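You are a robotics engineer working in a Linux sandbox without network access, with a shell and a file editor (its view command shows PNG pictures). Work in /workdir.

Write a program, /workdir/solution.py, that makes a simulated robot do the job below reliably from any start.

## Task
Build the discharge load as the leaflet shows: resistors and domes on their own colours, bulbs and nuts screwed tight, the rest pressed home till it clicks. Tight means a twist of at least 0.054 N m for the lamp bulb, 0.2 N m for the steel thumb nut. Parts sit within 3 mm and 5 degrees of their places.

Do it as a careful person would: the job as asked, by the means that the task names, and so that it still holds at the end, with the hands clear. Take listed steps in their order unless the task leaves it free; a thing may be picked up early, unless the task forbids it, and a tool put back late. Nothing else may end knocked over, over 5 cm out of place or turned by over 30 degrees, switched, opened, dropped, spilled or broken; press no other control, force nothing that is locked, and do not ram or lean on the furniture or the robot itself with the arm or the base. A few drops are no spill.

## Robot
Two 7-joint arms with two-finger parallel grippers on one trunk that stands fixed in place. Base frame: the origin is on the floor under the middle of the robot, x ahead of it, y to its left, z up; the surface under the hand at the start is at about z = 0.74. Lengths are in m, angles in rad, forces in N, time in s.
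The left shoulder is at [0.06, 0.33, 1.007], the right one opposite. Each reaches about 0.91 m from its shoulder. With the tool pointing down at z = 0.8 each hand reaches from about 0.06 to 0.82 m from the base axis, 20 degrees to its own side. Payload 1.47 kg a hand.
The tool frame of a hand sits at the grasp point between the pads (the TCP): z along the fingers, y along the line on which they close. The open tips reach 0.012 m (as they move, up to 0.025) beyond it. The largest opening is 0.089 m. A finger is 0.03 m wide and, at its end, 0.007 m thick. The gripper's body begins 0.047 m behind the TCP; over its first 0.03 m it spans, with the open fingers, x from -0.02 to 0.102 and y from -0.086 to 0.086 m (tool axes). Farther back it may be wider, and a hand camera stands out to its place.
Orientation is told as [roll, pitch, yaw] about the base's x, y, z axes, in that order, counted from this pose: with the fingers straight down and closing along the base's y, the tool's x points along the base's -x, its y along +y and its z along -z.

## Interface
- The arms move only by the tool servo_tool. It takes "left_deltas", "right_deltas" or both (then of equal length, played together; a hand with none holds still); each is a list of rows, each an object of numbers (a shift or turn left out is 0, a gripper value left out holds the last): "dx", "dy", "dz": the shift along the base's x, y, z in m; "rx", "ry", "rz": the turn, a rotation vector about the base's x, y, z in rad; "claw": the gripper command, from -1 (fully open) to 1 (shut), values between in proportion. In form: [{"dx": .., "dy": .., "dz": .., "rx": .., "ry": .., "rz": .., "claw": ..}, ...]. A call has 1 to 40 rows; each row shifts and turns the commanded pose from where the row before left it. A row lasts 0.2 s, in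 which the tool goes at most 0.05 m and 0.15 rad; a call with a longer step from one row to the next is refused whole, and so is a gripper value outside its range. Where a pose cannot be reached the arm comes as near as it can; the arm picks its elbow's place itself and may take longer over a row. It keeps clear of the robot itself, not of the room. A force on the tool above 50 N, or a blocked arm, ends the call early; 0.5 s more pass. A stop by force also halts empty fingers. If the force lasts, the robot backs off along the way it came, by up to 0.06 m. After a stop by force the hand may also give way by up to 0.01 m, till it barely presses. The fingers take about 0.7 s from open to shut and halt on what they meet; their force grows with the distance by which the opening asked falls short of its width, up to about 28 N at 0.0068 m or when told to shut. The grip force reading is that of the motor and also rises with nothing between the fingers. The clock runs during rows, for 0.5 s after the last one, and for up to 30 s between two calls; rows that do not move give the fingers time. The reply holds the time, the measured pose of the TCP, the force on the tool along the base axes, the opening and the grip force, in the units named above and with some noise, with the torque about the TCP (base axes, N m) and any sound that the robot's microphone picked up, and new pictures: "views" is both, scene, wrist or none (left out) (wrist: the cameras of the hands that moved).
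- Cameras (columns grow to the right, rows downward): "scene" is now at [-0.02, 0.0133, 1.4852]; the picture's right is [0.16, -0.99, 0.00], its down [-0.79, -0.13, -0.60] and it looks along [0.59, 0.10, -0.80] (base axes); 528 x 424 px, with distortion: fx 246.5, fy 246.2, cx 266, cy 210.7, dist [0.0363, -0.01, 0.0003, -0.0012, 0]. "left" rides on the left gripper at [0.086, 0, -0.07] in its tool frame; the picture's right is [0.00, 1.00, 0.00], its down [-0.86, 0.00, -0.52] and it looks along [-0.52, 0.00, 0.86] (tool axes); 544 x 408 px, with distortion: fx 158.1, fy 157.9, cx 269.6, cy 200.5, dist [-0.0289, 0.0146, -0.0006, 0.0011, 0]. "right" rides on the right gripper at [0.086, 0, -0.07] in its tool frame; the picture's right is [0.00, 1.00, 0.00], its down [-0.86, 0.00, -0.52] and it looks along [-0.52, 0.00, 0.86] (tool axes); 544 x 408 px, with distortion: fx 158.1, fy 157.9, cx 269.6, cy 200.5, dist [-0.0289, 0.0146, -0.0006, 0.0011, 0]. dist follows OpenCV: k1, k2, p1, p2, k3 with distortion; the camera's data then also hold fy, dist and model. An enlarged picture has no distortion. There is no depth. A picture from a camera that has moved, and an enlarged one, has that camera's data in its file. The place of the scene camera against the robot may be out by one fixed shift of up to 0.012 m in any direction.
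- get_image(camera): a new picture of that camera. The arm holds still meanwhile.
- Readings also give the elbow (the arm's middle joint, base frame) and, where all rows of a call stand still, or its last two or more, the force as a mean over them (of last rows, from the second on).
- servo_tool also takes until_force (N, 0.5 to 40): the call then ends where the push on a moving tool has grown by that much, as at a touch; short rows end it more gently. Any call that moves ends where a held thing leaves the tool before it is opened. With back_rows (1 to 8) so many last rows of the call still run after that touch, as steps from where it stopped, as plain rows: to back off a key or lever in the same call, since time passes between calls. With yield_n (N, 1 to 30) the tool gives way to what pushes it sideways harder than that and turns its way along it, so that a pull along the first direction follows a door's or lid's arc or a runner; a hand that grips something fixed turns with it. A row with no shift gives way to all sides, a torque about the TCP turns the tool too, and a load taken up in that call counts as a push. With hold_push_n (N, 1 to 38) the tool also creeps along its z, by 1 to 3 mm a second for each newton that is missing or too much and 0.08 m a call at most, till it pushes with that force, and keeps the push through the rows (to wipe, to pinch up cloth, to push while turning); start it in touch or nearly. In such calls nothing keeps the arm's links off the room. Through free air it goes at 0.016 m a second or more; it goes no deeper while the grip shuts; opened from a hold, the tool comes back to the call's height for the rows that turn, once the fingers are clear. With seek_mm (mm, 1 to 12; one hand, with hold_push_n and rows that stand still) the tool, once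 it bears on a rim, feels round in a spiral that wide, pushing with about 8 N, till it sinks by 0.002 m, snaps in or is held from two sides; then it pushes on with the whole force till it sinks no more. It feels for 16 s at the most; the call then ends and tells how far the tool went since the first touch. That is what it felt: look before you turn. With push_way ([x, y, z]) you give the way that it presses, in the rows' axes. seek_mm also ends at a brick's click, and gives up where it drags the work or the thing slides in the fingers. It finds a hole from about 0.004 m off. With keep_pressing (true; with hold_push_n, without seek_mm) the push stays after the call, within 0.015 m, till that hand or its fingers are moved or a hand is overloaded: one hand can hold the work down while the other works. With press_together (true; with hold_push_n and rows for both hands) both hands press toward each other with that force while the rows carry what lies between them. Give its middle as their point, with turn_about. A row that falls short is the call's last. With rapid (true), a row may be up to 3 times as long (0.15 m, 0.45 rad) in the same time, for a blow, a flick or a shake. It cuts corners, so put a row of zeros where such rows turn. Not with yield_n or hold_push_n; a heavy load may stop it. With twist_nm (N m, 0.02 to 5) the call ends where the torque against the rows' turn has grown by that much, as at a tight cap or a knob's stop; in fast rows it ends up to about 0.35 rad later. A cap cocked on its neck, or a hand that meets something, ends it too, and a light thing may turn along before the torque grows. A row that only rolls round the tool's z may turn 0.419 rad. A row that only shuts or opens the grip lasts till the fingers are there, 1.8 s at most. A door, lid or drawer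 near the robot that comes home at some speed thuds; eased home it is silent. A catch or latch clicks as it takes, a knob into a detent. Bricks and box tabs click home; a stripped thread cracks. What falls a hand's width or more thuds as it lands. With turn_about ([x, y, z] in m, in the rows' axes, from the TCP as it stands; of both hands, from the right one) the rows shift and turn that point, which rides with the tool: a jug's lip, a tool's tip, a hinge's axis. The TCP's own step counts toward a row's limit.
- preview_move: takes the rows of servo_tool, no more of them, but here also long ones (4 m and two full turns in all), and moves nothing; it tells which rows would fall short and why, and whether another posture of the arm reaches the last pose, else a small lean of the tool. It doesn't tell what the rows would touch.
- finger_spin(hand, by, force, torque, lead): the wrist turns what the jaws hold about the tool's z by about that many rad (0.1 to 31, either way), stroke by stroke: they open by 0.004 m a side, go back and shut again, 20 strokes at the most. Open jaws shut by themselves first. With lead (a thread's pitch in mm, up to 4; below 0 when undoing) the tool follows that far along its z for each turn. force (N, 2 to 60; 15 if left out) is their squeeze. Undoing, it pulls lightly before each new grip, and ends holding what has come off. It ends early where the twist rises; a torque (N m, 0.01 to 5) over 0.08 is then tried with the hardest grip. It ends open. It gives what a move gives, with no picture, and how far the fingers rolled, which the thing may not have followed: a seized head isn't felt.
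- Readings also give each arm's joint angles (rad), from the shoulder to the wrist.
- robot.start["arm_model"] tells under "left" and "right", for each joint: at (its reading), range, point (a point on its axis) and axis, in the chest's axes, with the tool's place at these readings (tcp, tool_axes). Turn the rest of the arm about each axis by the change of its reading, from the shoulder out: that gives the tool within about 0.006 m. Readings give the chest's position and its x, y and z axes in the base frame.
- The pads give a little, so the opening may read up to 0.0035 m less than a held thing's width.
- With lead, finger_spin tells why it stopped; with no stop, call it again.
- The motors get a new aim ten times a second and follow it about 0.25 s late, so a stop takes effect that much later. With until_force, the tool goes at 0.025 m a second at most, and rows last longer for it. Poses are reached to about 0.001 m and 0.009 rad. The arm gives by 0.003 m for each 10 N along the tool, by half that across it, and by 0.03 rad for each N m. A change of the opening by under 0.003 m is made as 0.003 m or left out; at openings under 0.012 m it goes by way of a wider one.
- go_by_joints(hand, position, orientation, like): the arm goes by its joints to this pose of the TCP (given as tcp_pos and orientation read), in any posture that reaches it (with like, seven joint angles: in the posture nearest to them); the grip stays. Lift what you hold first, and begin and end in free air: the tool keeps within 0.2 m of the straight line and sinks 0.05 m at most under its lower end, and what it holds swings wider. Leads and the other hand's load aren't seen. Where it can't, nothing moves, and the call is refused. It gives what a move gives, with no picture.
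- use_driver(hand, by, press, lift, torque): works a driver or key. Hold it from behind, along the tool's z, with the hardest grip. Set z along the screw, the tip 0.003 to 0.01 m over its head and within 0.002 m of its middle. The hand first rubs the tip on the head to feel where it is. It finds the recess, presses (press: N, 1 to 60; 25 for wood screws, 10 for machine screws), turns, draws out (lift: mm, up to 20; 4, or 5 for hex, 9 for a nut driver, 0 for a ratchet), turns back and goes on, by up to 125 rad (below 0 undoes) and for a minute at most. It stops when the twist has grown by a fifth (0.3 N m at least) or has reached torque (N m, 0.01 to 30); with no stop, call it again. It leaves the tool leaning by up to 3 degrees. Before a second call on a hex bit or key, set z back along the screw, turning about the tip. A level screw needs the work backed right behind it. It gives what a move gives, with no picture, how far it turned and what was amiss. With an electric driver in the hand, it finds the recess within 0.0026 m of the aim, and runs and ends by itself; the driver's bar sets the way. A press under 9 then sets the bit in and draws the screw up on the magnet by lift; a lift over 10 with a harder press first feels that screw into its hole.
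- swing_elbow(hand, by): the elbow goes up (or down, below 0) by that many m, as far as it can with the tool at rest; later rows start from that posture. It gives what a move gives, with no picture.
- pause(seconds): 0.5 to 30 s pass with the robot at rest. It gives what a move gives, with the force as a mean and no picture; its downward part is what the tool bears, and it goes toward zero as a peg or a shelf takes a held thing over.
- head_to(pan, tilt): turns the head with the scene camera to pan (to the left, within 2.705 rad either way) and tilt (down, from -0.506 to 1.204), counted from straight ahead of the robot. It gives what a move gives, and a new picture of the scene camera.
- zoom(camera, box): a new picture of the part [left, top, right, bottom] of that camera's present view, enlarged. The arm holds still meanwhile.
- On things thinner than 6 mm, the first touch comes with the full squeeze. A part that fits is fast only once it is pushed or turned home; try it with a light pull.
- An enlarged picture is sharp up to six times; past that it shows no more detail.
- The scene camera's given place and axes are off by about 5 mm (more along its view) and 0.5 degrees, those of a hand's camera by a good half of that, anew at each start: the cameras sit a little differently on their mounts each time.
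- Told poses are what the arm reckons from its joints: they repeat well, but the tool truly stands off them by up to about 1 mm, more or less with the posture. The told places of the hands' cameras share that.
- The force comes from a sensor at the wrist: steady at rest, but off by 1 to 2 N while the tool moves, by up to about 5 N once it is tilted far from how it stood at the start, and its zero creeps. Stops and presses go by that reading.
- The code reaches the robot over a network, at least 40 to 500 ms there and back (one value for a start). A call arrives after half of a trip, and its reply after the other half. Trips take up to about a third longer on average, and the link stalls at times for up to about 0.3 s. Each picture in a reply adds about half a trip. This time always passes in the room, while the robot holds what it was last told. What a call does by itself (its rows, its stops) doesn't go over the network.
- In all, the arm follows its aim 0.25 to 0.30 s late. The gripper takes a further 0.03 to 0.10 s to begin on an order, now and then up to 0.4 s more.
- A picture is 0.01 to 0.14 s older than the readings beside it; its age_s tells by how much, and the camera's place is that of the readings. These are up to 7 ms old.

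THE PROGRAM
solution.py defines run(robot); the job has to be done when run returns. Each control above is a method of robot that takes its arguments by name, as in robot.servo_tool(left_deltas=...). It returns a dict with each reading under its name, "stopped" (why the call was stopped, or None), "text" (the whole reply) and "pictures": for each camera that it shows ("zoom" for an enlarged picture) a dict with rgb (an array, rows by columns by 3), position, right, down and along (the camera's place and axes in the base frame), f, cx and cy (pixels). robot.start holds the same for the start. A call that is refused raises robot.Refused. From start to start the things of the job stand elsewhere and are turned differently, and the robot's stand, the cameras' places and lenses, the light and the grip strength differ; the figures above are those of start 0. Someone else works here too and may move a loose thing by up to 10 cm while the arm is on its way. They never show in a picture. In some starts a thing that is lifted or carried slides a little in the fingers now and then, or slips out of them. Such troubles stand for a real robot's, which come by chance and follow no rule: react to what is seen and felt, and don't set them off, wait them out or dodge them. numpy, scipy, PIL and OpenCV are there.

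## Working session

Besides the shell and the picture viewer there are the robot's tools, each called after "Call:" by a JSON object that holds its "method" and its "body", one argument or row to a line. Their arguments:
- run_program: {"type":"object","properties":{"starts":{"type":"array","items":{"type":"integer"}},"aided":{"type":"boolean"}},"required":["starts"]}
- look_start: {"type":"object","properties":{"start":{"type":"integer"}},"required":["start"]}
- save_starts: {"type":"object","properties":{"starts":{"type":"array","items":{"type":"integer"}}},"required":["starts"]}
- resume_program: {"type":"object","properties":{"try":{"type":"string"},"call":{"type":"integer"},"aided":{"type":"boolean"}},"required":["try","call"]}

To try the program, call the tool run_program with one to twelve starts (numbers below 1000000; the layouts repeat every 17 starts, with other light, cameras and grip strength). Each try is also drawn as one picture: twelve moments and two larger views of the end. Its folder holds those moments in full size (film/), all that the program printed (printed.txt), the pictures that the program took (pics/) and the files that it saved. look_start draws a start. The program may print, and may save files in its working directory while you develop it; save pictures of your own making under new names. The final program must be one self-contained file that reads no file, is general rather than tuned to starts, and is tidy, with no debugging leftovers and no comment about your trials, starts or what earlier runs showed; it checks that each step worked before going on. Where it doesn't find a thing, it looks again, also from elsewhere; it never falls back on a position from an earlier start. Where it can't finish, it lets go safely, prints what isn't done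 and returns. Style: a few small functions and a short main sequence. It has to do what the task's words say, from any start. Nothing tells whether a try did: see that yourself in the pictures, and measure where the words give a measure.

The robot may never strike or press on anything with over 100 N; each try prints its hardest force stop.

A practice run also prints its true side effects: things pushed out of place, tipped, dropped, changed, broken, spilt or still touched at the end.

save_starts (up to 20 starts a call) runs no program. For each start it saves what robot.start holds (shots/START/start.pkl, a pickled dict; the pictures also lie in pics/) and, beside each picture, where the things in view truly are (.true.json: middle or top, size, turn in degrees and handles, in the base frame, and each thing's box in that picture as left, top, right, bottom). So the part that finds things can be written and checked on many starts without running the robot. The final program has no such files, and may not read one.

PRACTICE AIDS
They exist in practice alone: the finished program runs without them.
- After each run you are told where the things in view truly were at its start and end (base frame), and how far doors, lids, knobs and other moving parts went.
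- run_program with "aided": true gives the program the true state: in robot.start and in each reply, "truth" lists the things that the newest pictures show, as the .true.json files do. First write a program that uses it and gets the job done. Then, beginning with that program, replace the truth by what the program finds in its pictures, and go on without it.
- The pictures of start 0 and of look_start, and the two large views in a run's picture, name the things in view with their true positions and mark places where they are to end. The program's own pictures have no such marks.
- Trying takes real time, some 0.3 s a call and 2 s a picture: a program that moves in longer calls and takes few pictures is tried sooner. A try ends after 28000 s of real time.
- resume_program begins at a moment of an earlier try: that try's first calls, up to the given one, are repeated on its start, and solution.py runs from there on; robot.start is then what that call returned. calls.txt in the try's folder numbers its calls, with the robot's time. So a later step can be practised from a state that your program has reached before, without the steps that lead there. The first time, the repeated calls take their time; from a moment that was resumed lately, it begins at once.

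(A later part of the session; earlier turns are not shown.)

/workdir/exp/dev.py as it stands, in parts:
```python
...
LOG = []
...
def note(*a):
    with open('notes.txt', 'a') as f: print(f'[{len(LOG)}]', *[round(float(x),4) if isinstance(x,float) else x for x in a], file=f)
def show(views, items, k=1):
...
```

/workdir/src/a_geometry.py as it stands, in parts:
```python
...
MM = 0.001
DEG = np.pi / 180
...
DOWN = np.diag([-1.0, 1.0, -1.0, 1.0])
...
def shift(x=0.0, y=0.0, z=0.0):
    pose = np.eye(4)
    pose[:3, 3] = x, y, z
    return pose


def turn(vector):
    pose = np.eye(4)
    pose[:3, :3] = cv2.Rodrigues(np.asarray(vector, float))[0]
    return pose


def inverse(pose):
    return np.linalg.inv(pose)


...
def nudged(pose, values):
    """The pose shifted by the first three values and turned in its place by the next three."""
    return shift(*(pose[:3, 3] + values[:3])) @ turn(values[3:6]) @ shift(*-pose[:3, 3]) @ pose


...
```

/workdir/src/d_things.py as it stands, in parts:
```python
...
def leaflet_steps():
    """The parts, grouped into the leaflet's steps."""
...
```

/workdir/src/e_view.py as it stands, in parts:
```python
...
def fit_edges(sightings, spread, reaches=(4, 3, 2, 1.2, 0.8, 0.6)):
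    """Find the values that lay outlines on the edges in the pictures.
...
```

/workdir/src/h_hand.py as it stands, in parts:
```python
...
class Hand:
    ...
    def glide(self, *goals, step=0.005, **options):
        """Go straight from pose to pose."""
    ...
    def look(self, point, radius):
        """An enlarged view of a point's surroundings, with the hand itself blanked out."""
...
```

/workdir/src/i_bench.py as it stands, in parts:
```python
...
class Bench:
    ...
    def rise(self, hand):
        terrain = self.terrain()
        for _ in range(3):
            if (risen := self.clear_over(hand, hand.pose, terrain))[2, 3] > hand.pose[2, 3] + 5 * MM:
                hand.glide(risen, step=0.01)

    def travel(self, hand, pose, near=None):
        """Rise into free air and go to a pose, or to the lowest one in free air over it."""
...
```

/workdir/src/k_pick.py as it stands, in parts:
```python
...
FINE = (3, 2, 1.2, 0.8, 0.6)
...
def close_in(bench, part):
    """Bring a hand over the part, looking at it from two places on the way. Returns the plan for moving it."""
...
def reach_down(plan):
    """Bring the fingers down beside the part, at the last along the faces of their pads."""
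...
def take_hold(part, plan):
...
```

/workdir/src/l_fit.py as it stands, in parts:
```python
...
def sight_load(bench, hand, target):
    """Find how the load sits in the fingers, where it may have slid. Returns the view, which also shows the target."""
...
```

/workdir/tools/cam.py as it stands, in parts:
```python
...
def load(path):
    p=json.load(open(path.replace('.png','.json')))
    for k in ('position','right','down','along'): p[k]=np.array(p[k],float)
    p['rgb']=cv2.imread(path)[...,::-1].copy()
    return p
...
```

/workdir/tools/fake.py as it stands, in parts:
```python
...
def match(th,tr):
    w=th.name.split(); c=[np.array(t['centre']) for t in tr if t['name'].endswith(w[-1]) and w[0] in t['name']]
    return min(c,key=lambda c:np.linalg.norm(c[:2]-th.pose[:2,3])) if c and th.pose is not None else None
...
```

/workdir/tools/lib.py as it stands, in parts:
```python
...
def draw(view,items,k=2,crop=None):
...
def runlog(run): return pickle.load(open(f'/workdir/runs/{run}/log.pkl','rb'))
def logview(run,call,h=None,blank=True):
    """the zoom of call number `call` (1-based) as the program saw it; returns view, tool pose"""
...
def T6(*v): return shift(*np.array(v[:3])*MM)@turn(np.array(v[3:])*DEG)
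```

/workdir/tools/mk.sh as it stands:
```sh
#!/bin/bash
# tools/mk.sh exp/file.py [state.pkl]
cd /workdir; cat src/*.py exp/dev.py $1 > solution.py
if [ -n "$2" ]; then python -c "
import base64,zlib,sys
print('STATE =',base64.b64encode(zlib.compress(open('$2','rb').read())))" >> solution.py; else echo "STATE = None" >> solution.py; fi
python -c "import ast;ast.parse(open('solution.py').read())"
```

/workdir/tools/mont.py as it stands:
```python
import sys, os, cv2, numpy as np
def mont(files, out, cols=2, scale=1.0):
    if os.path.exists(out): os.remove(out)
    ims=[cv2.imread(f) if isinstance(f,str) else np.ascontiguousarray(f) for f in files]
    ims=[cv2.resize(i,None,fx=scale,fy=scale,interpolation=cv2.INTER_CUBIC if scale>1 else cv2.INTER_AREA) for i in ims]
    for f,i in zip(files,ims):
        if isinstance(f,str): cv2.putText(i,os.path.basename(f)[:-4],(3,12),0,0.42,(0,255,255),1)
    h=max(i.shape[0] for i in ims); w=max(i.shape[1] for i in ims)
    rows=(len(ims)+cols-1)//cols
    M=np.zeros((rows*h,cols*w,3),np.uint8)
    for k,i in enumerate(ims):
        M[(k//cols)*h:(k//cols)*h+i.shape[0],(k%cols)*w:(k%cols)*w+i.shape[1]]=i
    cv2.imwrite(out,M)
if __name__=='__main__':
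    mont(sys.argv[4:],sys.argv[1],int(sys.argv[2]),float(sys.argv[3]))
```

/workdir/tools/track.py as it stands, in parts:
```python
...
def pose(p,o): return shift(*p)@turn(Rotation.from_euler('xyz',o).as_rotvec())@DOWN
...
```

View /workdir/tmp/m.png

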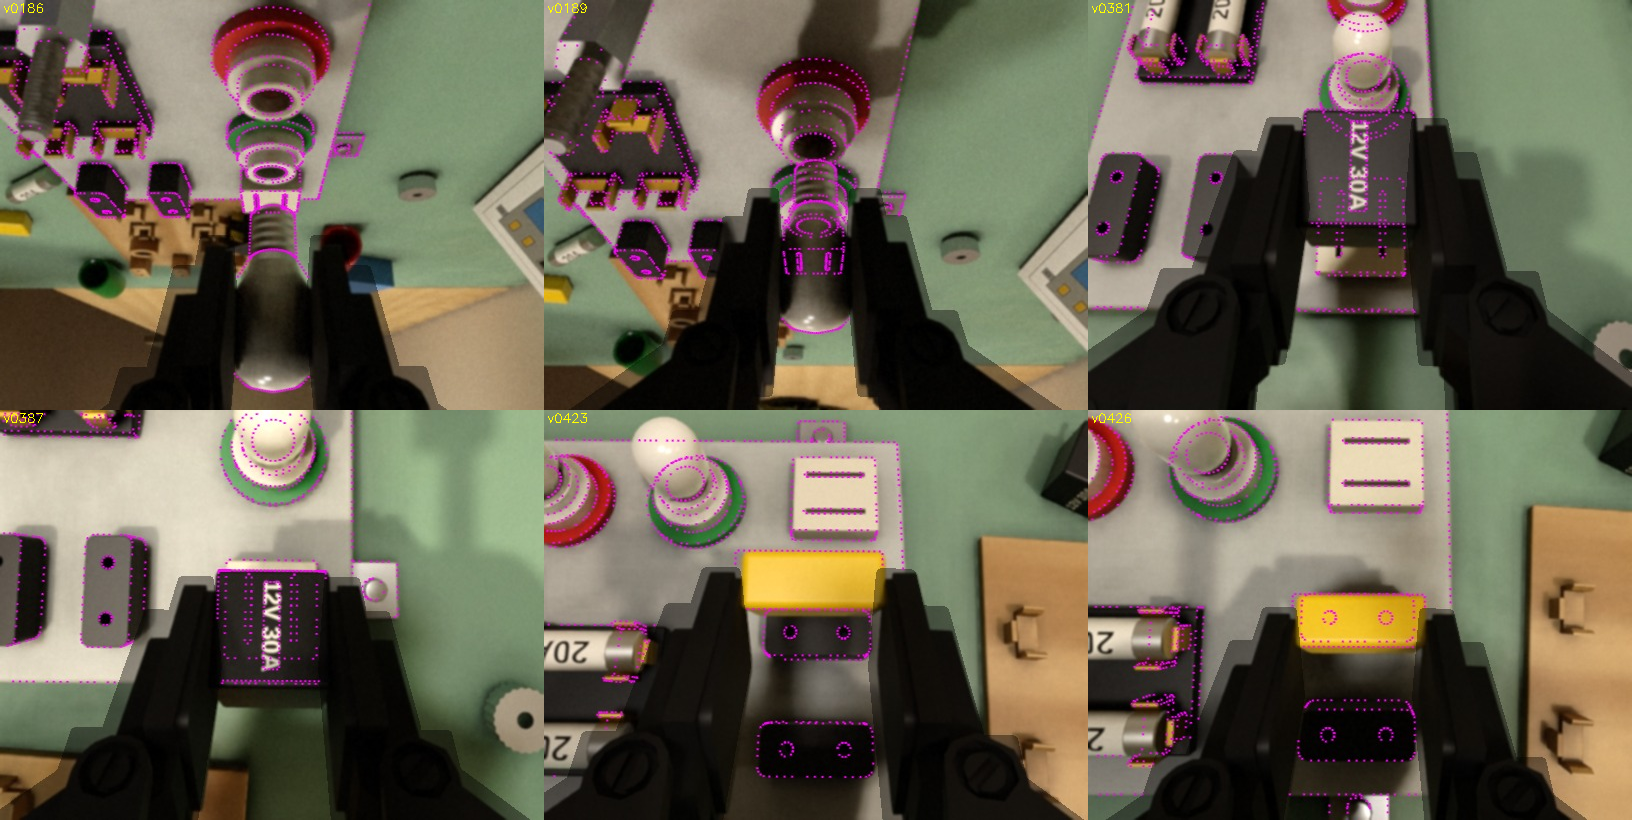

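```bash
cd /workdir && cat tools/lib.py; grep -n "at grasp\|width\|plan" runs/012_start51/notes.txt | cut -c1-130 | sed -n '13,60p'; cat shots/0/pics/*left*.true.json | head -c 900
```

```text
import sys,glob,pickle,time
sys.path.insert(0,'/workdir/tools')
for f in sorted(glob.glob('/workdir/src/*.py')): exec(compile(open(f).read(),f,'exec'))
exec(open('/workdir/exp/dev.py').read())
note=lambda *a: None
from cam import load
from mont import mont
np.set_printoptions(precision=2,suppress=True,linewidth=200)
def draw(view,items,k=2,crop=None):
    im=cv2.resize(np.clip(view.rgb,0,255).astype(np.uint8)[...,::-1],None,fx=k,fy=k,interpolation=cv2.INTER_CUBIC); allp=[]
    for shape,pose in items:
        p,n=view.outline(shape,pose); uv=(view.project(apply(pose,p))+0.5)*k-0.5; allp.append(uv)
        for a in uv: cv2.circle(im,(int(a[0]*16),int(a[1]*16)),12,(255,0,255),-1,cv2.LINE_AA,4)
    if crop:
        a=np.concatenate(allp); c=(a.min(0)+a.max(0))/2 if len(a) else view.size*k/2
        im=cv2.getRectSubPix(im,crop,(float(round(c[0])),float(round(c[1]))))
    return im
def vf(f):
    p=load(f); return view_of(p,camera_pose(p))
def pv(run,n): return vf(glob.glob(f'/workdir/runs/{run}/pics/{n:03d}_*.png')[0])
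def p6(T): return np.r_[T[:3,3]*1000,Rotation.from_matrix(T[:3,:3]).as_rotvec()/DEG]
import functools as _ft
@_ft.cache
def runlog(run): return pickle.load(open(f'/workdir/runs/{run}/log.pkl','rb'))
def logview(run,call,h=None,blank=True):
    """the zoom of call number `call` (1-based) as the program saw it; returns view, tool pose"""
    s,L=runlog(run); zs=[i for i,l in enumerate(L,1) if l[0]=='zoom' and l[2]]; call=max(i for i in zs if i<=call)
    f=sorted(glob.glob(f'/workdir/runs/{run}/pics/*_zoom.png'),key=lambda f:int(f.split('/')[-1].split('_')[0]))[-len(zs):][zs.index(call)]
    st=pickle.load(open(sorted(glob.glob(f'/workdir/runs/{run}/state*.pkl'))[0],'rb'))
    cam=L[call-1][1]['camera']; p=dict(L[call-1][2]['pictures']['zoom'],rgb=load(f)['rgb'])
    if cam=='scene': return view_of(p,camera_pose(p)@st['sc']),None
    H=st['hands'][cam=='right']; lift=shift(z=H[5] if len(H)>5 else 0)
    v=view_of(p,lift@camera_pose(p)@H[1]); r=L[call-2][2]
    T=lift@shift(*r[cam+'_tcp_pos'])@turn(Rotation.from_euler('xyz',r[cam+'_orientation']).as_rotvec())@DOWN
    for _,c in hand_solids(r[cam+'_width'])[:9]: v.blank(apply(T,c*MM),1+int(v.focal*0.012))
    return v,T
def zooms(run,lo,hi): return [i for i,l in enumerate(runlog(run)[1],1) if l[0]=='zoom' and lo<=i<=hi]
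def T6(*v): return shift(*np.array(v[:3])*MM)@turn(np.array(v[3:])*DEG)
72:[163] plan bulb seat 3.9 l w22+3.0 tilt 53/-37 skew -0.00 hold [-2. -0. 26.]
76:[176] plan bulb seat 3.9 l w22+3.0 tilt 53/-37 skew -0.00 hold [-2.  0. 26.]
77:[178] at grasp [-0.3 -0.2 -0.  -0.2 -0.  -0.1] [ 0.042  0.764  0.265  2.269 -1.367 -0.712  0.11 ] [ 0.1744  0.7742  0.1286  2.2
78:[179] width 0.022 0.022
95:[205] plan bulb aside 3.2 r w14+3.0 tilt 45/45 skew 0.00 hold [ 3.  0. 30.]
99:[220] plan bulb aside 3.1 r w14+3.0 tilt 45/45 skew -0.00 hold [ 3.  0. 30.]
100:[222] at grasp [-0.3  0.4 -0.1 -0.   0.3  0.3] [-0.007  1.196  0.281  1.126  0.164  0.096 -0.55 ] [ 0.0188  1.2048  0.2525  1.
101:[223] width 0.0136 0.0135
103:[230] plan fuse seat 3.3 r w51+3.0 tilt 0/0 skew -0.01 hold [ 8.  0. 21.]
107:[241] plan fuse seat 3.3 r w51+3.0 tilt 1/0 skew -0.01 hold [ 8.  0. 21.]
108:[243] at grasp [ 0.  -0.2  0.4  0.   0.1  0.1] [ 0.422  0.531  0.307  1.967 -0.232  0.689 -0.88 ] [ 0.5285  0.5454  0.2093  1.
109:[244] width 0.0508 0.051
124:[268] plan fuse seat 3.8 r w51+3.0 tilt 2/0 skew 0.03 hold [ 8.  0. 21.]
128:[281] plan fuse seat 3.8 r w51+3.0 tilt 0/0 skew 0.00 hold [ 8.  0. 21.]
129:[283] at grasp [-0.1 -0.5  0.   0.2 -0.   0. ] [ 0.552  0.429  0.028  2.103 -0.019  0.609  1.497] [ 0.4238  0.4561  0.1393  2.
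130:[284] width 0.0508 0.051
145:[306] plan bulb seat 4.0 r w22+3.0 tilt -45/45 skew 0.00 hold [ 1.  0. 27.]
147:[314] plan bulb seat 4.3 r w22+3.0 tilt -45/45 skew 0.00 hold [ 1.  0. 27.]
150:[322] plan bulb seat 4.3 r w22+3.0 tilt -38/53 skew -0.00 hold [-4.  0. 28.]
151:[324] at grasp [ 0.   0.2  0.3  0.  -0.1 -0.1] [ 0.909  0.51   0.344  2.073 -1.15   0.93  -0.78 ] [ 0.9278  0.5273  0.32    2.
152:[325] width 0.0216 0.022
168:[353] plan relay seat 3.9 r w28+3.0 tilt -29/60 skew -0.02 hold [-5. -0. 34.]
170:[359] plan relay seat 4.1 r w28+3.0 tilt 40/-53 skew 0.02 hold [ 1. -0. 36.]
175:[364] plan relay seat 3.5 r w28+3.0 tilt -30/60 skew -0.01 hold [-9.  0. 28.]
180:[372] plan relay seat 3.5 r w28+3.0 tilt -30/60 skew -0.01 hold [-9.  0. 28.]
181:[374] at grasp [0.1 0.  0.4 0.  0.1 0.3] [0.094 0.97  0.127 1.148 0.335 1.342 0.848] [0.1289 0.9592 0.0824 1.1747 0.3768 1.332
182:[375] width 0.028 0.028
200:[402] plan link plug seat 4.5 r w32+3.0 tilt -38/53 skew 0.00 hold [-2.  0. 34.]
204:[413] plan link plug seat 4.4 r w32+3.0 tilt -37/53 skew -0.00 hold [-2.  0. 34.]
205:[415] at grasp [-0.2  0.2 -0.  -0.2 -0.2 -0.1] [0.122 0.59  0.183 1.861 0.237 1.269 0.428] [0.2301 0.6012 0.0679 1.8781 0.3049
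206:[416] width 0.032 0.032
224:[444] plan link plug aside 1.0 r w32+3.0 tilt 0/0 skew 0.00 hold [ 8.  0. 22.]
228:[456] plan link plug aside 0.9 r w32+3.0 tilt -0/-0 skew 0.00 hold [ 8. -0. 22.]
229:[458] at grasp [-0.1  0.3 -0.2  0.  -0.  -0.2] [ 0.674  0.204  0.188  2.463 -0.082  0.483 -0.045] [ 0.6346  0.2313  0.2238  2.
230:[459] width 0.032 0.032
232:[464] plan relay seat 0.7 r w28+3.0 tilt 8/8 skew -0.00 hold [-1. -0. 23.]
234:[470] plan relay seat 3.2 r w28+3.0 tilt 45/-45 skew 0.00 hold [ 4.  0. 30.]
239:[476] plan relay seat 3.1 r w28+3.0 tilt 44/-45 skew -0.01 hold [ 4.  0. 30.]
240:[478] at grasp [-0.4 -0.3  0.2  0.   0.2  0. ] [ 0.337  0.648  0.131  1.864 -1.48   0.646  2.171] [ 0.5304  0.6679 -0.1148  1.
241:[479] width 0.028 0.028
254:[514] plan link plug aside 1.1 l w32+3.0 tilt 3/3 skew -0.05 hold [ 4.  0. 22.]
258:[526] plan link plug aside 0.9 l w32+3.0 tilt -0/-0 skew -0.01 hold [ 8.  0. 22.]
259:[528] at grasp [ 0.2 -0.2  0.2 -0.   0.1 -0.1] [ 0.555  0.307  0.208  2.313 -0.136  0.531  0.037] [ 0.5583  0.3302  0.2035  2.
260:[529] width 0.032 0.032
{"time_s": 0.0, "things": [{"name": "fan bridge", "centre": [0.705, 0.384, 0.761], "size": [0.168, 0.068, 0.011], "yaw": -73.0, "tilt": 0, "foot_top_z": [0.756, 0.767], "box": [287, 234, 336, 254]}, {"name": "green power resistor", "centre": [0.469, 0.224, 0.749], "size": [0.1, 0.018, 0.018], "yaw": 99.0, "tilt": 0, "foot_top_z": [0.74, 0.758], "box": [246, 172, 284, 184]}, {"name": "brown power resistor", "centre": [0.422, 0.37, 0.749], "size": [0.1, 0.018, 0.018], "yaw": 23.0, "tilt": 0, "foot_top_z": [0.74, 0.758], "box": [314, 140, 330, 180]}, {"name": "blue power resistor", "centre": [0.431, 0.445, 0.749], "size": [0.1, 0.018, 0.018], "yaw": 170.0, "tilt": 0, "foot_top_z": [0.74, 0.758], "box": [340, 144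, 364, 184]}, {"name": "cooling fan", "centre": [0.539, 0.605, 0.752], "size": [0.06, 0.06, 0.025], "yaw": -41.0, "tilt": 0, "foot_top_z": [0.74, 0.765], "box": [379, 187, 414, 215]}
```

```bash
cd /workdir && cat >> exp/dev.py <<'E'
def tr(pose):
    for l in LOG[::-1]:
        t=l[2].get('truth')
        if t:
            t=t['things'] if isinstance(t,dict) else t
            t=[x for x in t if 'centre' in x]
            x=min(t,key=lambda x:np.linalg.norm(x['centre']-pose[:3,3]))
            return f"TRUE {x['name'][-6:]} d={((x['centre']-pose[:3,3])*1000).round(1)} tilt {x.get('tilt')} yaw {x.get('yaw')} own z-axis {pose[:3,2].round(2)}"
        if l[0]=='zoom': return ''
E
cat > exp/e6.py <<'E'

def hook(b):
    part=b.parts[PART]
    plan=close_in(b,part); h=plan.hand
    note('pose',tr(plan.start.part), LOG[-1][2].get('truth'))
    reach_down(plan); h.look(part.pose[:3,3],0.05); note('down',tr(plan.start.part))
    take_hold(part,plan)
    def chk(tag):
        P=h.pose@h.hold; v=h.look(P[:3,3],0.05); P=h.pose@h.hold; show([v],[(part.shape,P)]); note(tag,tr(P),h.force)
    chk('gripped'); b.rise(h); chk('risen'); b.travel(h,plan.end.tool,plan.end.posture); chk('there')
    sight_load(b,h,plan.end.part); chk('fitted')
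    raise Exception('end')
PART=3
E
tools/mk.sh exp/e6.py runs/012_start51/state0163.pkl
```

```text
(no output)
```

Call:
{"method": "resume_program", "body": {
  "try": "012_start51",
  "call": 163,
  "aided": true
}}

```text
start 51: the program ran to its end; ended at 325 s after 35 calls; force stops 0; side effects: load bulb1 is still touched; picture: runs/013_start51/film.png
truly, at the start (base frame, m): fan bridge middle [0.705, 0.384, 0.761], turned -73.0 degrees; green power resistor middle [0.469, 0.224, 0.749], turned 99.0 degrees; brown power resistor middle [0.422, 0.37, 0.749], turned 23.0 degrees; blue power resistor middle [0.431, 0.445, 0.749], turned 170.0 degrees; cooling fan middle [0.539, 0.605, 0.752], turned -41.0 degrees; fan guard middle [0.678, 0.549, 0.748], turned 71.0 degrees; cartridge fuse middle [0.46, 0.029, 0.747], turned -170.0 degrees; lamp bulb middle [0.406, -0.041, 0.751], turned -87.0 degrees; red lamp dome middle [0.709, -0.192, 0.758], turned -90.0 degrees; link plug middle [0.329, -0.008, 0.746], turned -34.0 degrees; steel thumb nut middle [0.746, -0.063, 0.746], turned -144.0 degrees; cartridge fuse middle [0.488, -0.06, 0.747], turned 38.0 degrees; lamp bulb middle [0.891, -0.185, 0.751], turned -157.0 degrees; green lamp dome middle [0.452, -0.313, 0.758], turned -88.0 degrees; link plug middle [0.424, -0.138, 0.746], turned 75.0 degrees; steel thumb nut middle [0.623, -0.36, 0.746], turned -1.0 degrees
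truly, at the end (base frame, m): fan bridge middle [0.705, 0.384, 0.761], turned -73.0 degrees; green power resistor middle [0.637, 0.222, 0.782], turned 90.0 degrees; brown power resistor middle [0.603, 0.222, 0.784], turned -90.0 degrees; blue power resistor middle [0.569, 0.222, 0.779], turned 90.0 degrees; cooling fan middle [0.539, 0.605, 0.752], turned -41.0 degrees; fan guard middle [0.678, 0.549, 0.748], turned 71.0 degrees; cartridge fuse middle [0.46, 0.029, 0.747], turned -170.0 degrees; lamp bulb middle [0.647, 0.092, 0.845], turned 95.0 degrees; red lamp dome middle [0.709, -0.192, 0.758], turned -90.0 degrees; link plug middle [0.329, -0.008, 0.746], turned -34.0 degrees; steel thumb nut middle [0.746, -0.063, 0.746], turned -144.0 degrees; cartridge fuse middle [0.488, -0.06, 0.747], turned 38.0 degrees; lamp bulb middle [0.891, -0.185, 0.751], turned -157.0 degrees; green lamp dome middle [0.452, -0.313, 0.758], turned -88.0 degrees; link plug middle [0.424, -0.138, 0.746], turned 75.0 degrees; steel thumb nut middle [0.623, -0.36, 0.746], turned -1.0 degrees
Traceback (most recent call last):
  File "solution.py", line 1622, in run
    try: main(Logged(robot))
         ~~~~^^^^^^^^^^^^^^^
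  File "solution.py", line 1555, in run
    bench.get_ready()
    ~~~~~~~~~~~~~~~^^
  File "solution.py", line 1597, in _get_ready
    note('lost', [t.name for t in b.things if t.pose is None]); hook(b)
                                                                ~~~~^^^
  File "solution.py", line 1647, in hook
    raise Exception('end')
Exception: end
```

```bash
cd /workdir && cut -c1-400 runs/013_start51/notes.txt; cd runs/013_start51; python ../../tools/mont.py /workdir/tmp/m.png 3 1 $(ls v*.jpg | tail -n +2)
```

```text
[2] lost ['stand']
[2] plan bulb seat 3.9 l w22+3.0 tilt 53/-37 skew -0.00 hold [-2. -0. 26.]
[10] crossing [ 0.4073 -0.0428  0.751 ] 0.0
[15] crossing [ 0.4071 -0.041   0.7551] 0.0002
[15] refined bulb [407.  -41.7 751.7 -72.1  67.9  71.6] [0.81 0.78]
[15] plan bulb seat 3.8 l w22+3.0 tilt 53/-37 skew -0.00 hold [-2.  0. 26.]
[15] pose TRUE p bulb d=[-1.   0.7 -0.7] tilt 90 yaw -87.0 own z-axis [-0.06  1.   -0.01] [{'name': 'fan bridge', 'centre': [0.705, 0.384, 0.761], 'size': [0.168, 0.068, 0.011], 'yaw': -73.0, 'tilt': 0, 'foot_top_z': [0.756, 0.767]}, {'name': 'green power resistor', 'centre': [0.637, 0.222, 0.782], 'size': [0.1, 0.018, 0.018], 'yaw': 90.0, 'tilt': 1, 'foot_top_z': [0.772, 0.791]}, {'name': 'brown 
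[17] at grasp [-0.2 -0.2 -0.3 -0.  -0.   0.1] [-0.003  0.771  0.309  2.281 -1.356 -0.689  0.077] [ 0.0974  0.7814  0.2039  2.2715 -1.3251 -0.7588  0.0757]
[19] down TRUE p bulb d=[-1.   0.7 -0.7] tilt 90 yaw -87.0 own z-axis [-0.06  1.   -0.01]
[20] width 0.022 0.022
[22] gripped TRUE p bulb d=[-0.2  0.7 -0.7] tilt 90 yaw 24.0 own z-axis [-0.06  1.   -0.01] [0.1 0.1 0.1]
[25] risen TRUE p bulb d=[-0.4  0.3 -0.9] tilt 90 yaw 13.0 own z-axis [-0.06  1.   -0.01] [ 0.2 -0.1 -0.3]
[31] there TRUE p bulb d=[-0.5 -1.8  1.7] tilt 2 yaw 95.0 own z-axis [ 0. -0.  1.] [ 0.   0.  -0.3]
[33] inhand [  0.8   0.3  -1.   -0.5 -14.    0.3] 0.4708 0.2963
[35] fitted TRUE p bulb d=[-0.7 -3.   1.4] tilt 2 yaw 95.0 own z-axis [-0.01  0.24  0.97] [ 0.   0.1 -0.2]
[35] Traceback (most recent call last):
  File "solution.py", line 1622, in run
    try: main(Logged(robot))
         ~~~~^^^^^^^^^^^^^^^
  File "solution.py", line 1555, in run
    bench.get_ready()
    ~~~~~~~~~~~~~~~^^
  File "solution.py", line 1597, in _get_ready
    note('lost', [t.name for t in b.things if t.pose is None]); hook(b)
                                                                ~~~~^^^
  File "solution.py", line 1647, in hook
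    raise Exception('end')
Exception: end

[35] real time 40.1956 in calls 33.283
```

View /workdir/tmp/m.png

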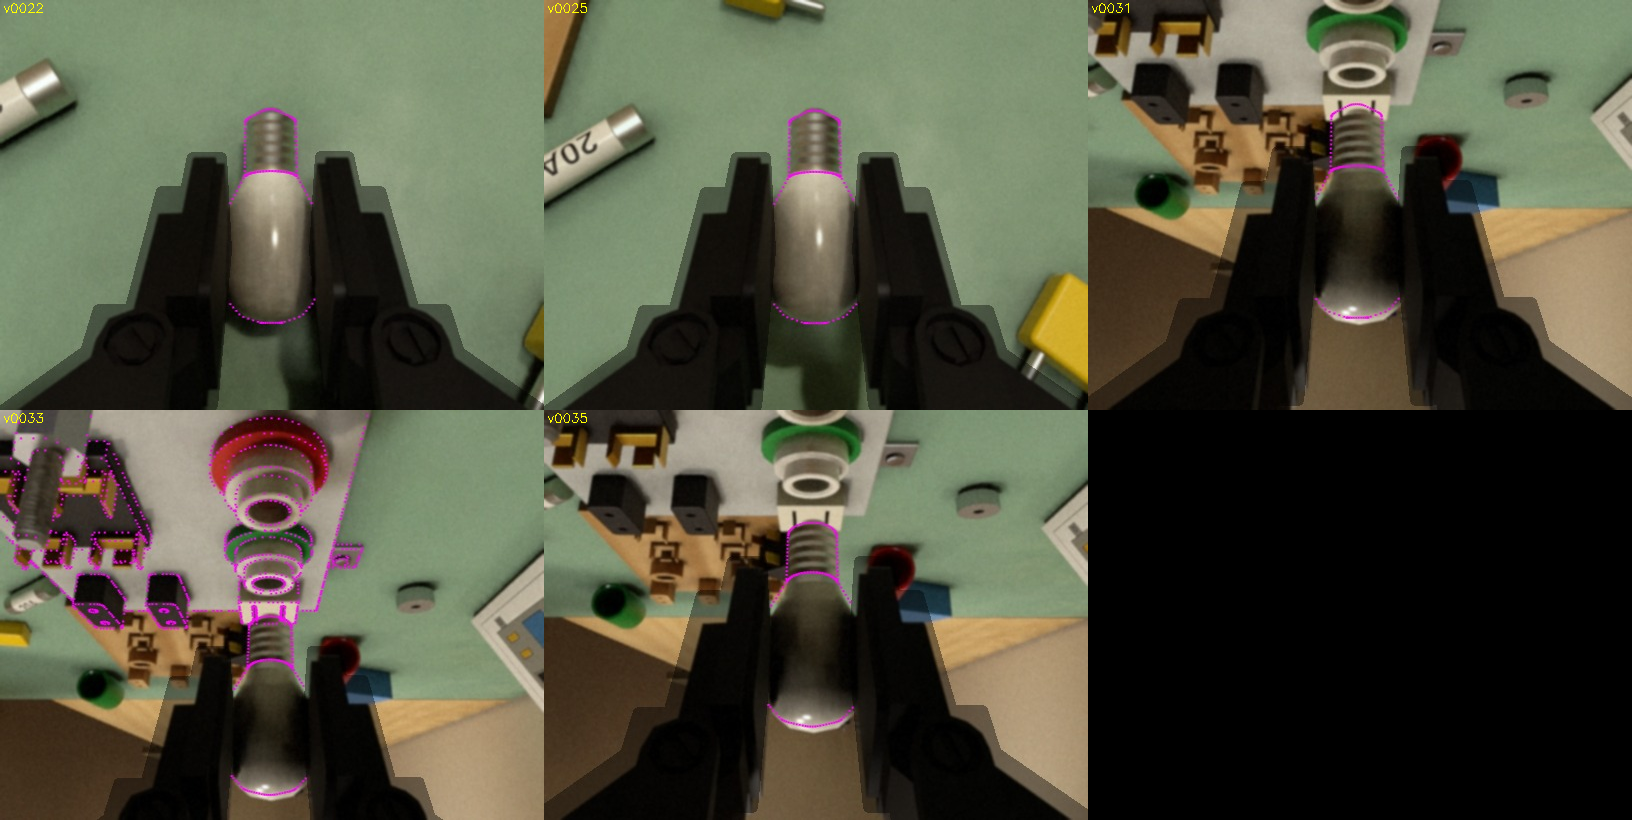

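```bash
cd /workdir; cat > exp/e6.py <<'E'

def hook(b):
    part=b.parts[PART]
    plan=close_in(b,part); h=plan.hand
    reach_down(plan)
    take_hold(part,plan)
    def chk(tag):
        P=h.pose@h.hold; v=h.look(P[:3,3],0.03); P=h.pose@h.hold; show([v],[(part.shape,P)])
        x=min(LOG[-1][2]['truth'],key=lambda x:np.linalg.norm(x['centre']-P[:3,3]))
        note(tag,tr(P),'tool',((x['centre']-P[:3,3])@h.pose[:3,:3]*1000).round(1),h.width,LOG[-2][2]['time_s'])
    chk('gripped'); b.rise(h); chk('risen')
    A=h.pose; pa=h.posture
    for k in range(3):
        b.travel(h,plan.end.tool,plan.end.posture); chk('there')
        b.travel(h,A,pa); chk('back')
    for k in range(3):
        h.glide(shift(z=0.05)@A@turn(-Y*1.2),step=0.02); chk('glide')
        h.glide(A,step=0.02); chk('gback')
    b.steps=[]; b.hands=[]
PART=3
E
tools/mk.sh exp/e6.py runs/012_start51/state0163.pkl
```

```text
(no output)
```

Call:
{"method": "resume_program", "body": {
  "try": "012_start51",
  "call": 163,
  "aided": true
}}

```text
start 51: the program ran to its end; ended at 395 s after 77 calls; force stops 0; side effects: load bulb1 is still touched; picture: runs/014_start51/film.png
truly, at the start (base frame, m): fan bridge middle [0.705, 0.384, 0.761], turned -73.0 degrees; green power resistor middle [0.469, 0.224, 0.749], turned 99.0 degrees; brown power resistor middle [0.422, 0.37, 0.749], turned 23.0 degrees; blue power resistor middle [0.431, 0.445, 0.749], turned 170.0 degrees; cooling fan middle [0.539, 0.605, 0.752], turned -41.0 degrees; fan guard middle [0.678, 0.549, 0.748], turned 71.0 degrees; cartridge fuse middle [0.46, 0.029, 0.747], turned -170.0 degrees; lamp bulb middle [0.406, -0.041, 0.751], turned -87.0 degrees; red lamp dome middle [0.709, -0.192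, 0.758], turned -90.0 degrees; link plug middle [0.329, -0.008, 0.746], turned -34.0 degrees; steel thumb nut middle [0.746, -0.063, 0.746], turned -144.0 degrees; cartridge fuse middle [0.488, -0.06, 0.747], turned 38.0 degrees; lamp bulb middle [0.891, -0.185, 0.751], turned -157.0 degrees; green lamp dome middle [0.452, -0.313, 0.758], turned -88.0 degrees; link plug middle [0.424, -0.138, 0.746], turned 75.0 degrees; steel thumb nut middle [0.623, -0.36, 0.746], turned -1.0 degrees
truly, at the end (base frame, m): fan bridge middle [0.705, 0.384, 0.761], turned -73.0 degrees; green power resistor middle [0.637, 0.222, 0.782], turned 90.0 degrees; brown power resistor middle [0.603, 0.222, 0.784], turned -90.0 degrees; blue power resistor middle [0.569, 0.222, 0.779], turned 90.0 degrees; cooling fan middle [0.539, 0.605, 0.752], turned -41.0 degrees; fan guard middle [0.678, 0.549, 0.748], turned 71.0 degrees; cartridge fuse middle [0.46, 0.029, 0.747], turned -170.0 degrees; lamp bulb middle [0.408, -0.041, 0.783], turned -145.0 degrees; red lamp dome middle [0.709, -0.192, 0.758], turned -90.0 degrees; link plug middle [0.329, -0.008, 0.746], turned -34.0 degrees; cartridge fuse middle [0.488, -0.06, 0.747], turned 38.0 degrees; lamp bulb middle [0.891, -0.185, 0.751], turned -157.0 degrees; green lamp dome middle [0.452, -0.313, 0.758], turned -88.0 degrees; link plug middle [0.424, -0.138, 0.746], turned 75.0 degrees; steel thumb nut middle [0.623, -0.36, 0.746], turned -1.0 degrees; plug-in relay middle [0.627, -0.118, 0.762], turned -35.0 degrees
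```

```bash
cd /workdir && cut -c1-200 runs/014_start51/notes.txt
```

```text
[2] lost ['stand']
[2] plan bulb seat 3.9 l w22+3.0 tilt 53/-37 skew -0.00 hold [-2. -0. 26.]
[10] crossing [ 0.4073 -0.0428  0.751 ] 0.0
[15] crossing [ 0.4072 -0.0418  0.7531] 0.0001
[15] refined bulb [407.  -41.9 751.3 -71.9  67.7  71.8] [0.8  0.78]
[15] plan bulb seat 3.9 l w22+3.0 tilt 53/-37 skew 0.00 hold [-2. -0. 26.]
[17] at grasp [-0.3 -0.1 -0.   0.2 -0.  -0.1] [ 0.042  0.759  0.267  2.283 -1.342 -0.71   0.089] [ 0.1866  0.7703  0.1179  2.2658 -1.3114 -0.8081  0.1057]
[18] width 0.022 0.022
[20] gripped TRUE p bulb d=[-0.3  0.9 -0.3] tilt 90 yaw 3.0 own z-axis [-0.06  1.   -0.  ] tool [-0.7  0.2 -0.5] 0.022 305.6
[23] risen TRUE p bulb d=[-0.9  0.4 -0.1] tilt 90 yaw -7.0 own z-axis [-0.06  1.   -0.  ] tool [-0.3  0.9 -0.3] 0.022 309.0
[29] there TRUE p bulb d=[-0.7 -1.2  1.3] tilt 0 yaw 90.0 own z-axis [-0. -0.  1.] tool [-1.7 -0.7 -0.3] 0.022 318.9
[35] back TRUE p bulb d=[-0.2 -0.1  0.1] tilt 90 yaw 170.0 own z-axis [-0.07  1.   -0.  ] tool [ 0.1  0.2 -0. ] 0.022 328.5
[41] there TRUE p bulb d=[-0.4 -1.5  1.2] tilt 0 yaw 90.0 own z-axis [-0.01  0.    1.  ] tool [-1.9 -0.4 -0.1] 0.022 337.5
[47] back TRUE p bulb d=[-0.8  0.3  0.5] tilt 88 yaw -164.0 own z-axis [-0.06  1.   -0.  ] tool [ 0.2  0.8 -0.6] 0.0216 346.4
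[53] there TRUE p bulb d=[ 0.  -1.4  2. ] tilt 2 yaw 82.0 own z-axis [-0.  0.  1.] tool [-2.3  0.  -0.8] 0.0216 355.3
[59] back TRUE p bulb d=[-1.1  0.5 -2.5] tilt 86 yaw -153.0 own z-axis [-0.06  1.   -0.  ] tool [-2.3  1.   1.1] 0.0216 364.1
[62] glide TRUE p bulb d=[-0.6  2.6  0.1] tilt 17 yaw -97.0 own z-axis [-0.02  0.36  0.93] tool [-2.6  0.4  0.6] 0.0216 369.2
[65] gback TRUE p bulb d=[ 0.1  0.  -2.2] tilt 86 yaw -153.0 own z-axis [-0.07  1.   -0.  ] tool [-1.7 -0.1  1.3] 0.0216 374.1
[68] glide TRUE p bulb d=[-0.9  2.8  0.1] tilt 17 yaw -97.0 own z-axis [-0.02  0.36  0.93] tool [-2.8  0.7  0.7] 0.0216 379.1
[71] gback TRUE p bulb d=[-0.1 -0.  -3.8] tilt 84 yaw -145.0 own z-axis [-0.06  1.   -0.  ] tool [-3.   0.1  2.3] 0.0216 384.1
[74] glide TRUE p bulb d=[-0.8  3.8 -0.6] tilt 15 yaw -96.0 own z-axis [-0.03  0.37  0.93] tool [-3.5  0.5  1.7] 0.0216 389.0
[77] gback TRUE p bulb d=[ 0.   0.5 -3.4] tilt 84 yaw -145.0 own z-axis [-0.06  1.   -0.  ] tool [-2.9 -0.1  1.7] 0.0216 394.1
[77] real time 102.9475 in calls 95.3519
```

```bash
cd /workdir && cat > tools/held.py <<'E'
exec(open('/workdir/tools/lib.py').read())
import re
PARTS={p.name:p for s in leaflet_steps() for p in s}
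def tool_at(run,call,cam):
    s,L=runlog(run); r=L[call-1][2]; st=pickle.load(open(sorted(glob.glob(f'/workdir/runs/{run}/state*.pkl'))[0],'rb'))
    return shift(z=st['hands'][cam=='right'][5])@shift(*r[cam+'_tcp_pos'])@turn(Rotation.from_euler('xyz',r[cam+'_orientation']).as_rotvec())@DOWN
def held(run):
    "yields part, hold as grasped, [calls of in-hand views]"
    cur=None
    for l in open(f'/workdir/runs/{run}/notes.txt'):
        m=re.match(r'\[(\d+)\] refined (.*?) \[(.*?)\]',l)
        if m: name,pose=m[2],T6(*map(float,m[3].split()))
        m=re.match(r'\[(\d+)\] width',l)
        if m:
            if cur and cur[2]: yield cur
            c=int(m[1]); cam='left' if 'left_deltas' in runlog(run)[1][c-1][1] else 'right'
            hold=inverse(tool_at(run,c,cam))@pose; hold[1,3]=0; cur=(PARTS[name],hold,[])
        m=re.match(r'\[(\d+)\] inhand',l)
        if m: cur[2].append(int(m[1]))
    if cur and cur[2]: yield cur
E
cat > tmp/h1.py <<'E'
exec(open('/workdir/tools/held.py').read())
ims=[]
for run in ('012_start51','012_start58'):
  for part,hold,calls in held(run):
    if 'res' in part.name or 'fuse' in part.name: continue
    for c in calls[:2]:
        view,T=logview(run,c); fits=[]
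        for x,z in itertools.product((0,-3*MM,3*MM),repeat=2):
            g=shift(x,0,z)@hold
            v,(s,)=fit_edges(lambda v:[(view,part.shape,T@nudged(g,v))],(MM,0.4*MM,MM,0.5*DEG,0.7*DEG,0.5*DEG),FINE)
            fits.append((s,np.r_[(v[:3]+(x,0,z))/MM,v[3:]/DEG],nudged(g,v)))
        b=max(fits,key=first)
        print(run[-2:],c,part.name,round(fits[0][0],2),fits[0][1].round(1),round(b[0],2),b[1].round(1))
        if c==calls[0]: ims+=[draw(view,[(part.shape,T@hold)],2,(260,420)),draw(view,[(part.shape,T@b[2])],2,(260,420))]
mont(ims,'/workdir/tmp/m.png',6)
E
python tmp/h1.py
```

```text
51 186 bulb 0.66 [-1.   0.2 -1.1 -0.   0.1  0. ] 0.66 [-1.   0.2 -1.1 -0.   0.1  0. ]
51 189 bulb 0.67 [-0.9  0.2 -1.  -0.1  0.1  0.1] 0.67 [-0.9  0.2 -1.  -0.1  0.1  0.1]
51 332 bulb 0.63 [ 0.3  0.7  0.8  0.1 -0.1  0.2] 0.63 [ 0.3  0.7  0.8  0.1 -0.1  0.2]
51 335 bulb 0.48 [ 0.3  0.2  0.4  0.  -0.   0. ] 0.63 [-0.8  0.4  2.5  0.1  0.1  0.1]
51 381 relay 0.53 [-0.3  0.4 -0.6  0.1 -0.3  0.2] 0.56 [ 0.8  0.4 -1.8  0.   0.4  0.2]
51 384 relay 0.65 [-0.7  0.5 -0.2  0.1 -0.8  0.3] 0.66 [-1.4  0.5  0.4  0.1 -1.   0.2]
51 423 link plug 0.44 [ 0.6 -0.   0.4  0.  -0.2 -0.1] 0.62 [ 3.5  0.  -2.7  0.1 -0.1 -0.1]
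51 426 link plug 0.4 [ 0.2  0.   0.1  0.  -0.  -0. ] 0.62 [ 3.3  0.1 -3.2  0.1  0.1 -0. ]
51 486 relay 0.61 [-0.8  0.3 -1.6 -0.2  0.2  0.1] 0.66 [-0.9  0.4 -1.7 -0.3 -0.3  0.1]
51 489 relay 0.57 [-0.5  0.3 -1.5 -0.2  0.1  0.1] 0.59 [-2.   0.3  0.5 -0.3 -0.1  0.1]
58 183 bulb 0.39 [ 0.2  0.4  0.2  0.   0.1 -0. ] 0.4 [ 5.   0.4 -2.8  0.  -0.1 -0. ]
58 186 bulb 0.45 [ 0.3  0.5  0.3 -0.1  0.   0. ] 0.45 [ 0.3  0.5  0.3 -0.1  0.   0. ]
58 336 bulb 0.39 [-0.  -0.2 -0.1  0.1 -0.  -0. ] 0.68 [-2.6 -0.4 -0.3  0.1  0.  -0.1]
58 339 bulb 0.42 [-0.1 -0.   0.3  0.  -0.  -0. ] 0.64 [-1.7 -0.5 -1.1  0.1  0.1 -0.1]
58 376 relay 0.59 [-1.  -0.7  0.  -0.2 -0.3  0.2] 0.59 [ 0.3 -0.6 -2.1 -0.2  0.1  0. ]
58 379 relay 0.58 [-0.8 -0.5  0.2 -0.1 -0.4  0.1] 0.6 [-1.5 -0.5  1.  -0.1 -0.6  0.1]
58 425 link plug 0.81 [ 0.4  0.  -0.3  0.  -0.3 -0. ] 0.83 [ 2.6  0.  -2.8  0.  -0.1 -0. ]
58 428 link plug 0.85 [ 0.1  0.  -0.4  0.  -0.3 -0. ] 0.89 [ 2.5  0.  -3.1  0.  -0.1 -0. ]
```

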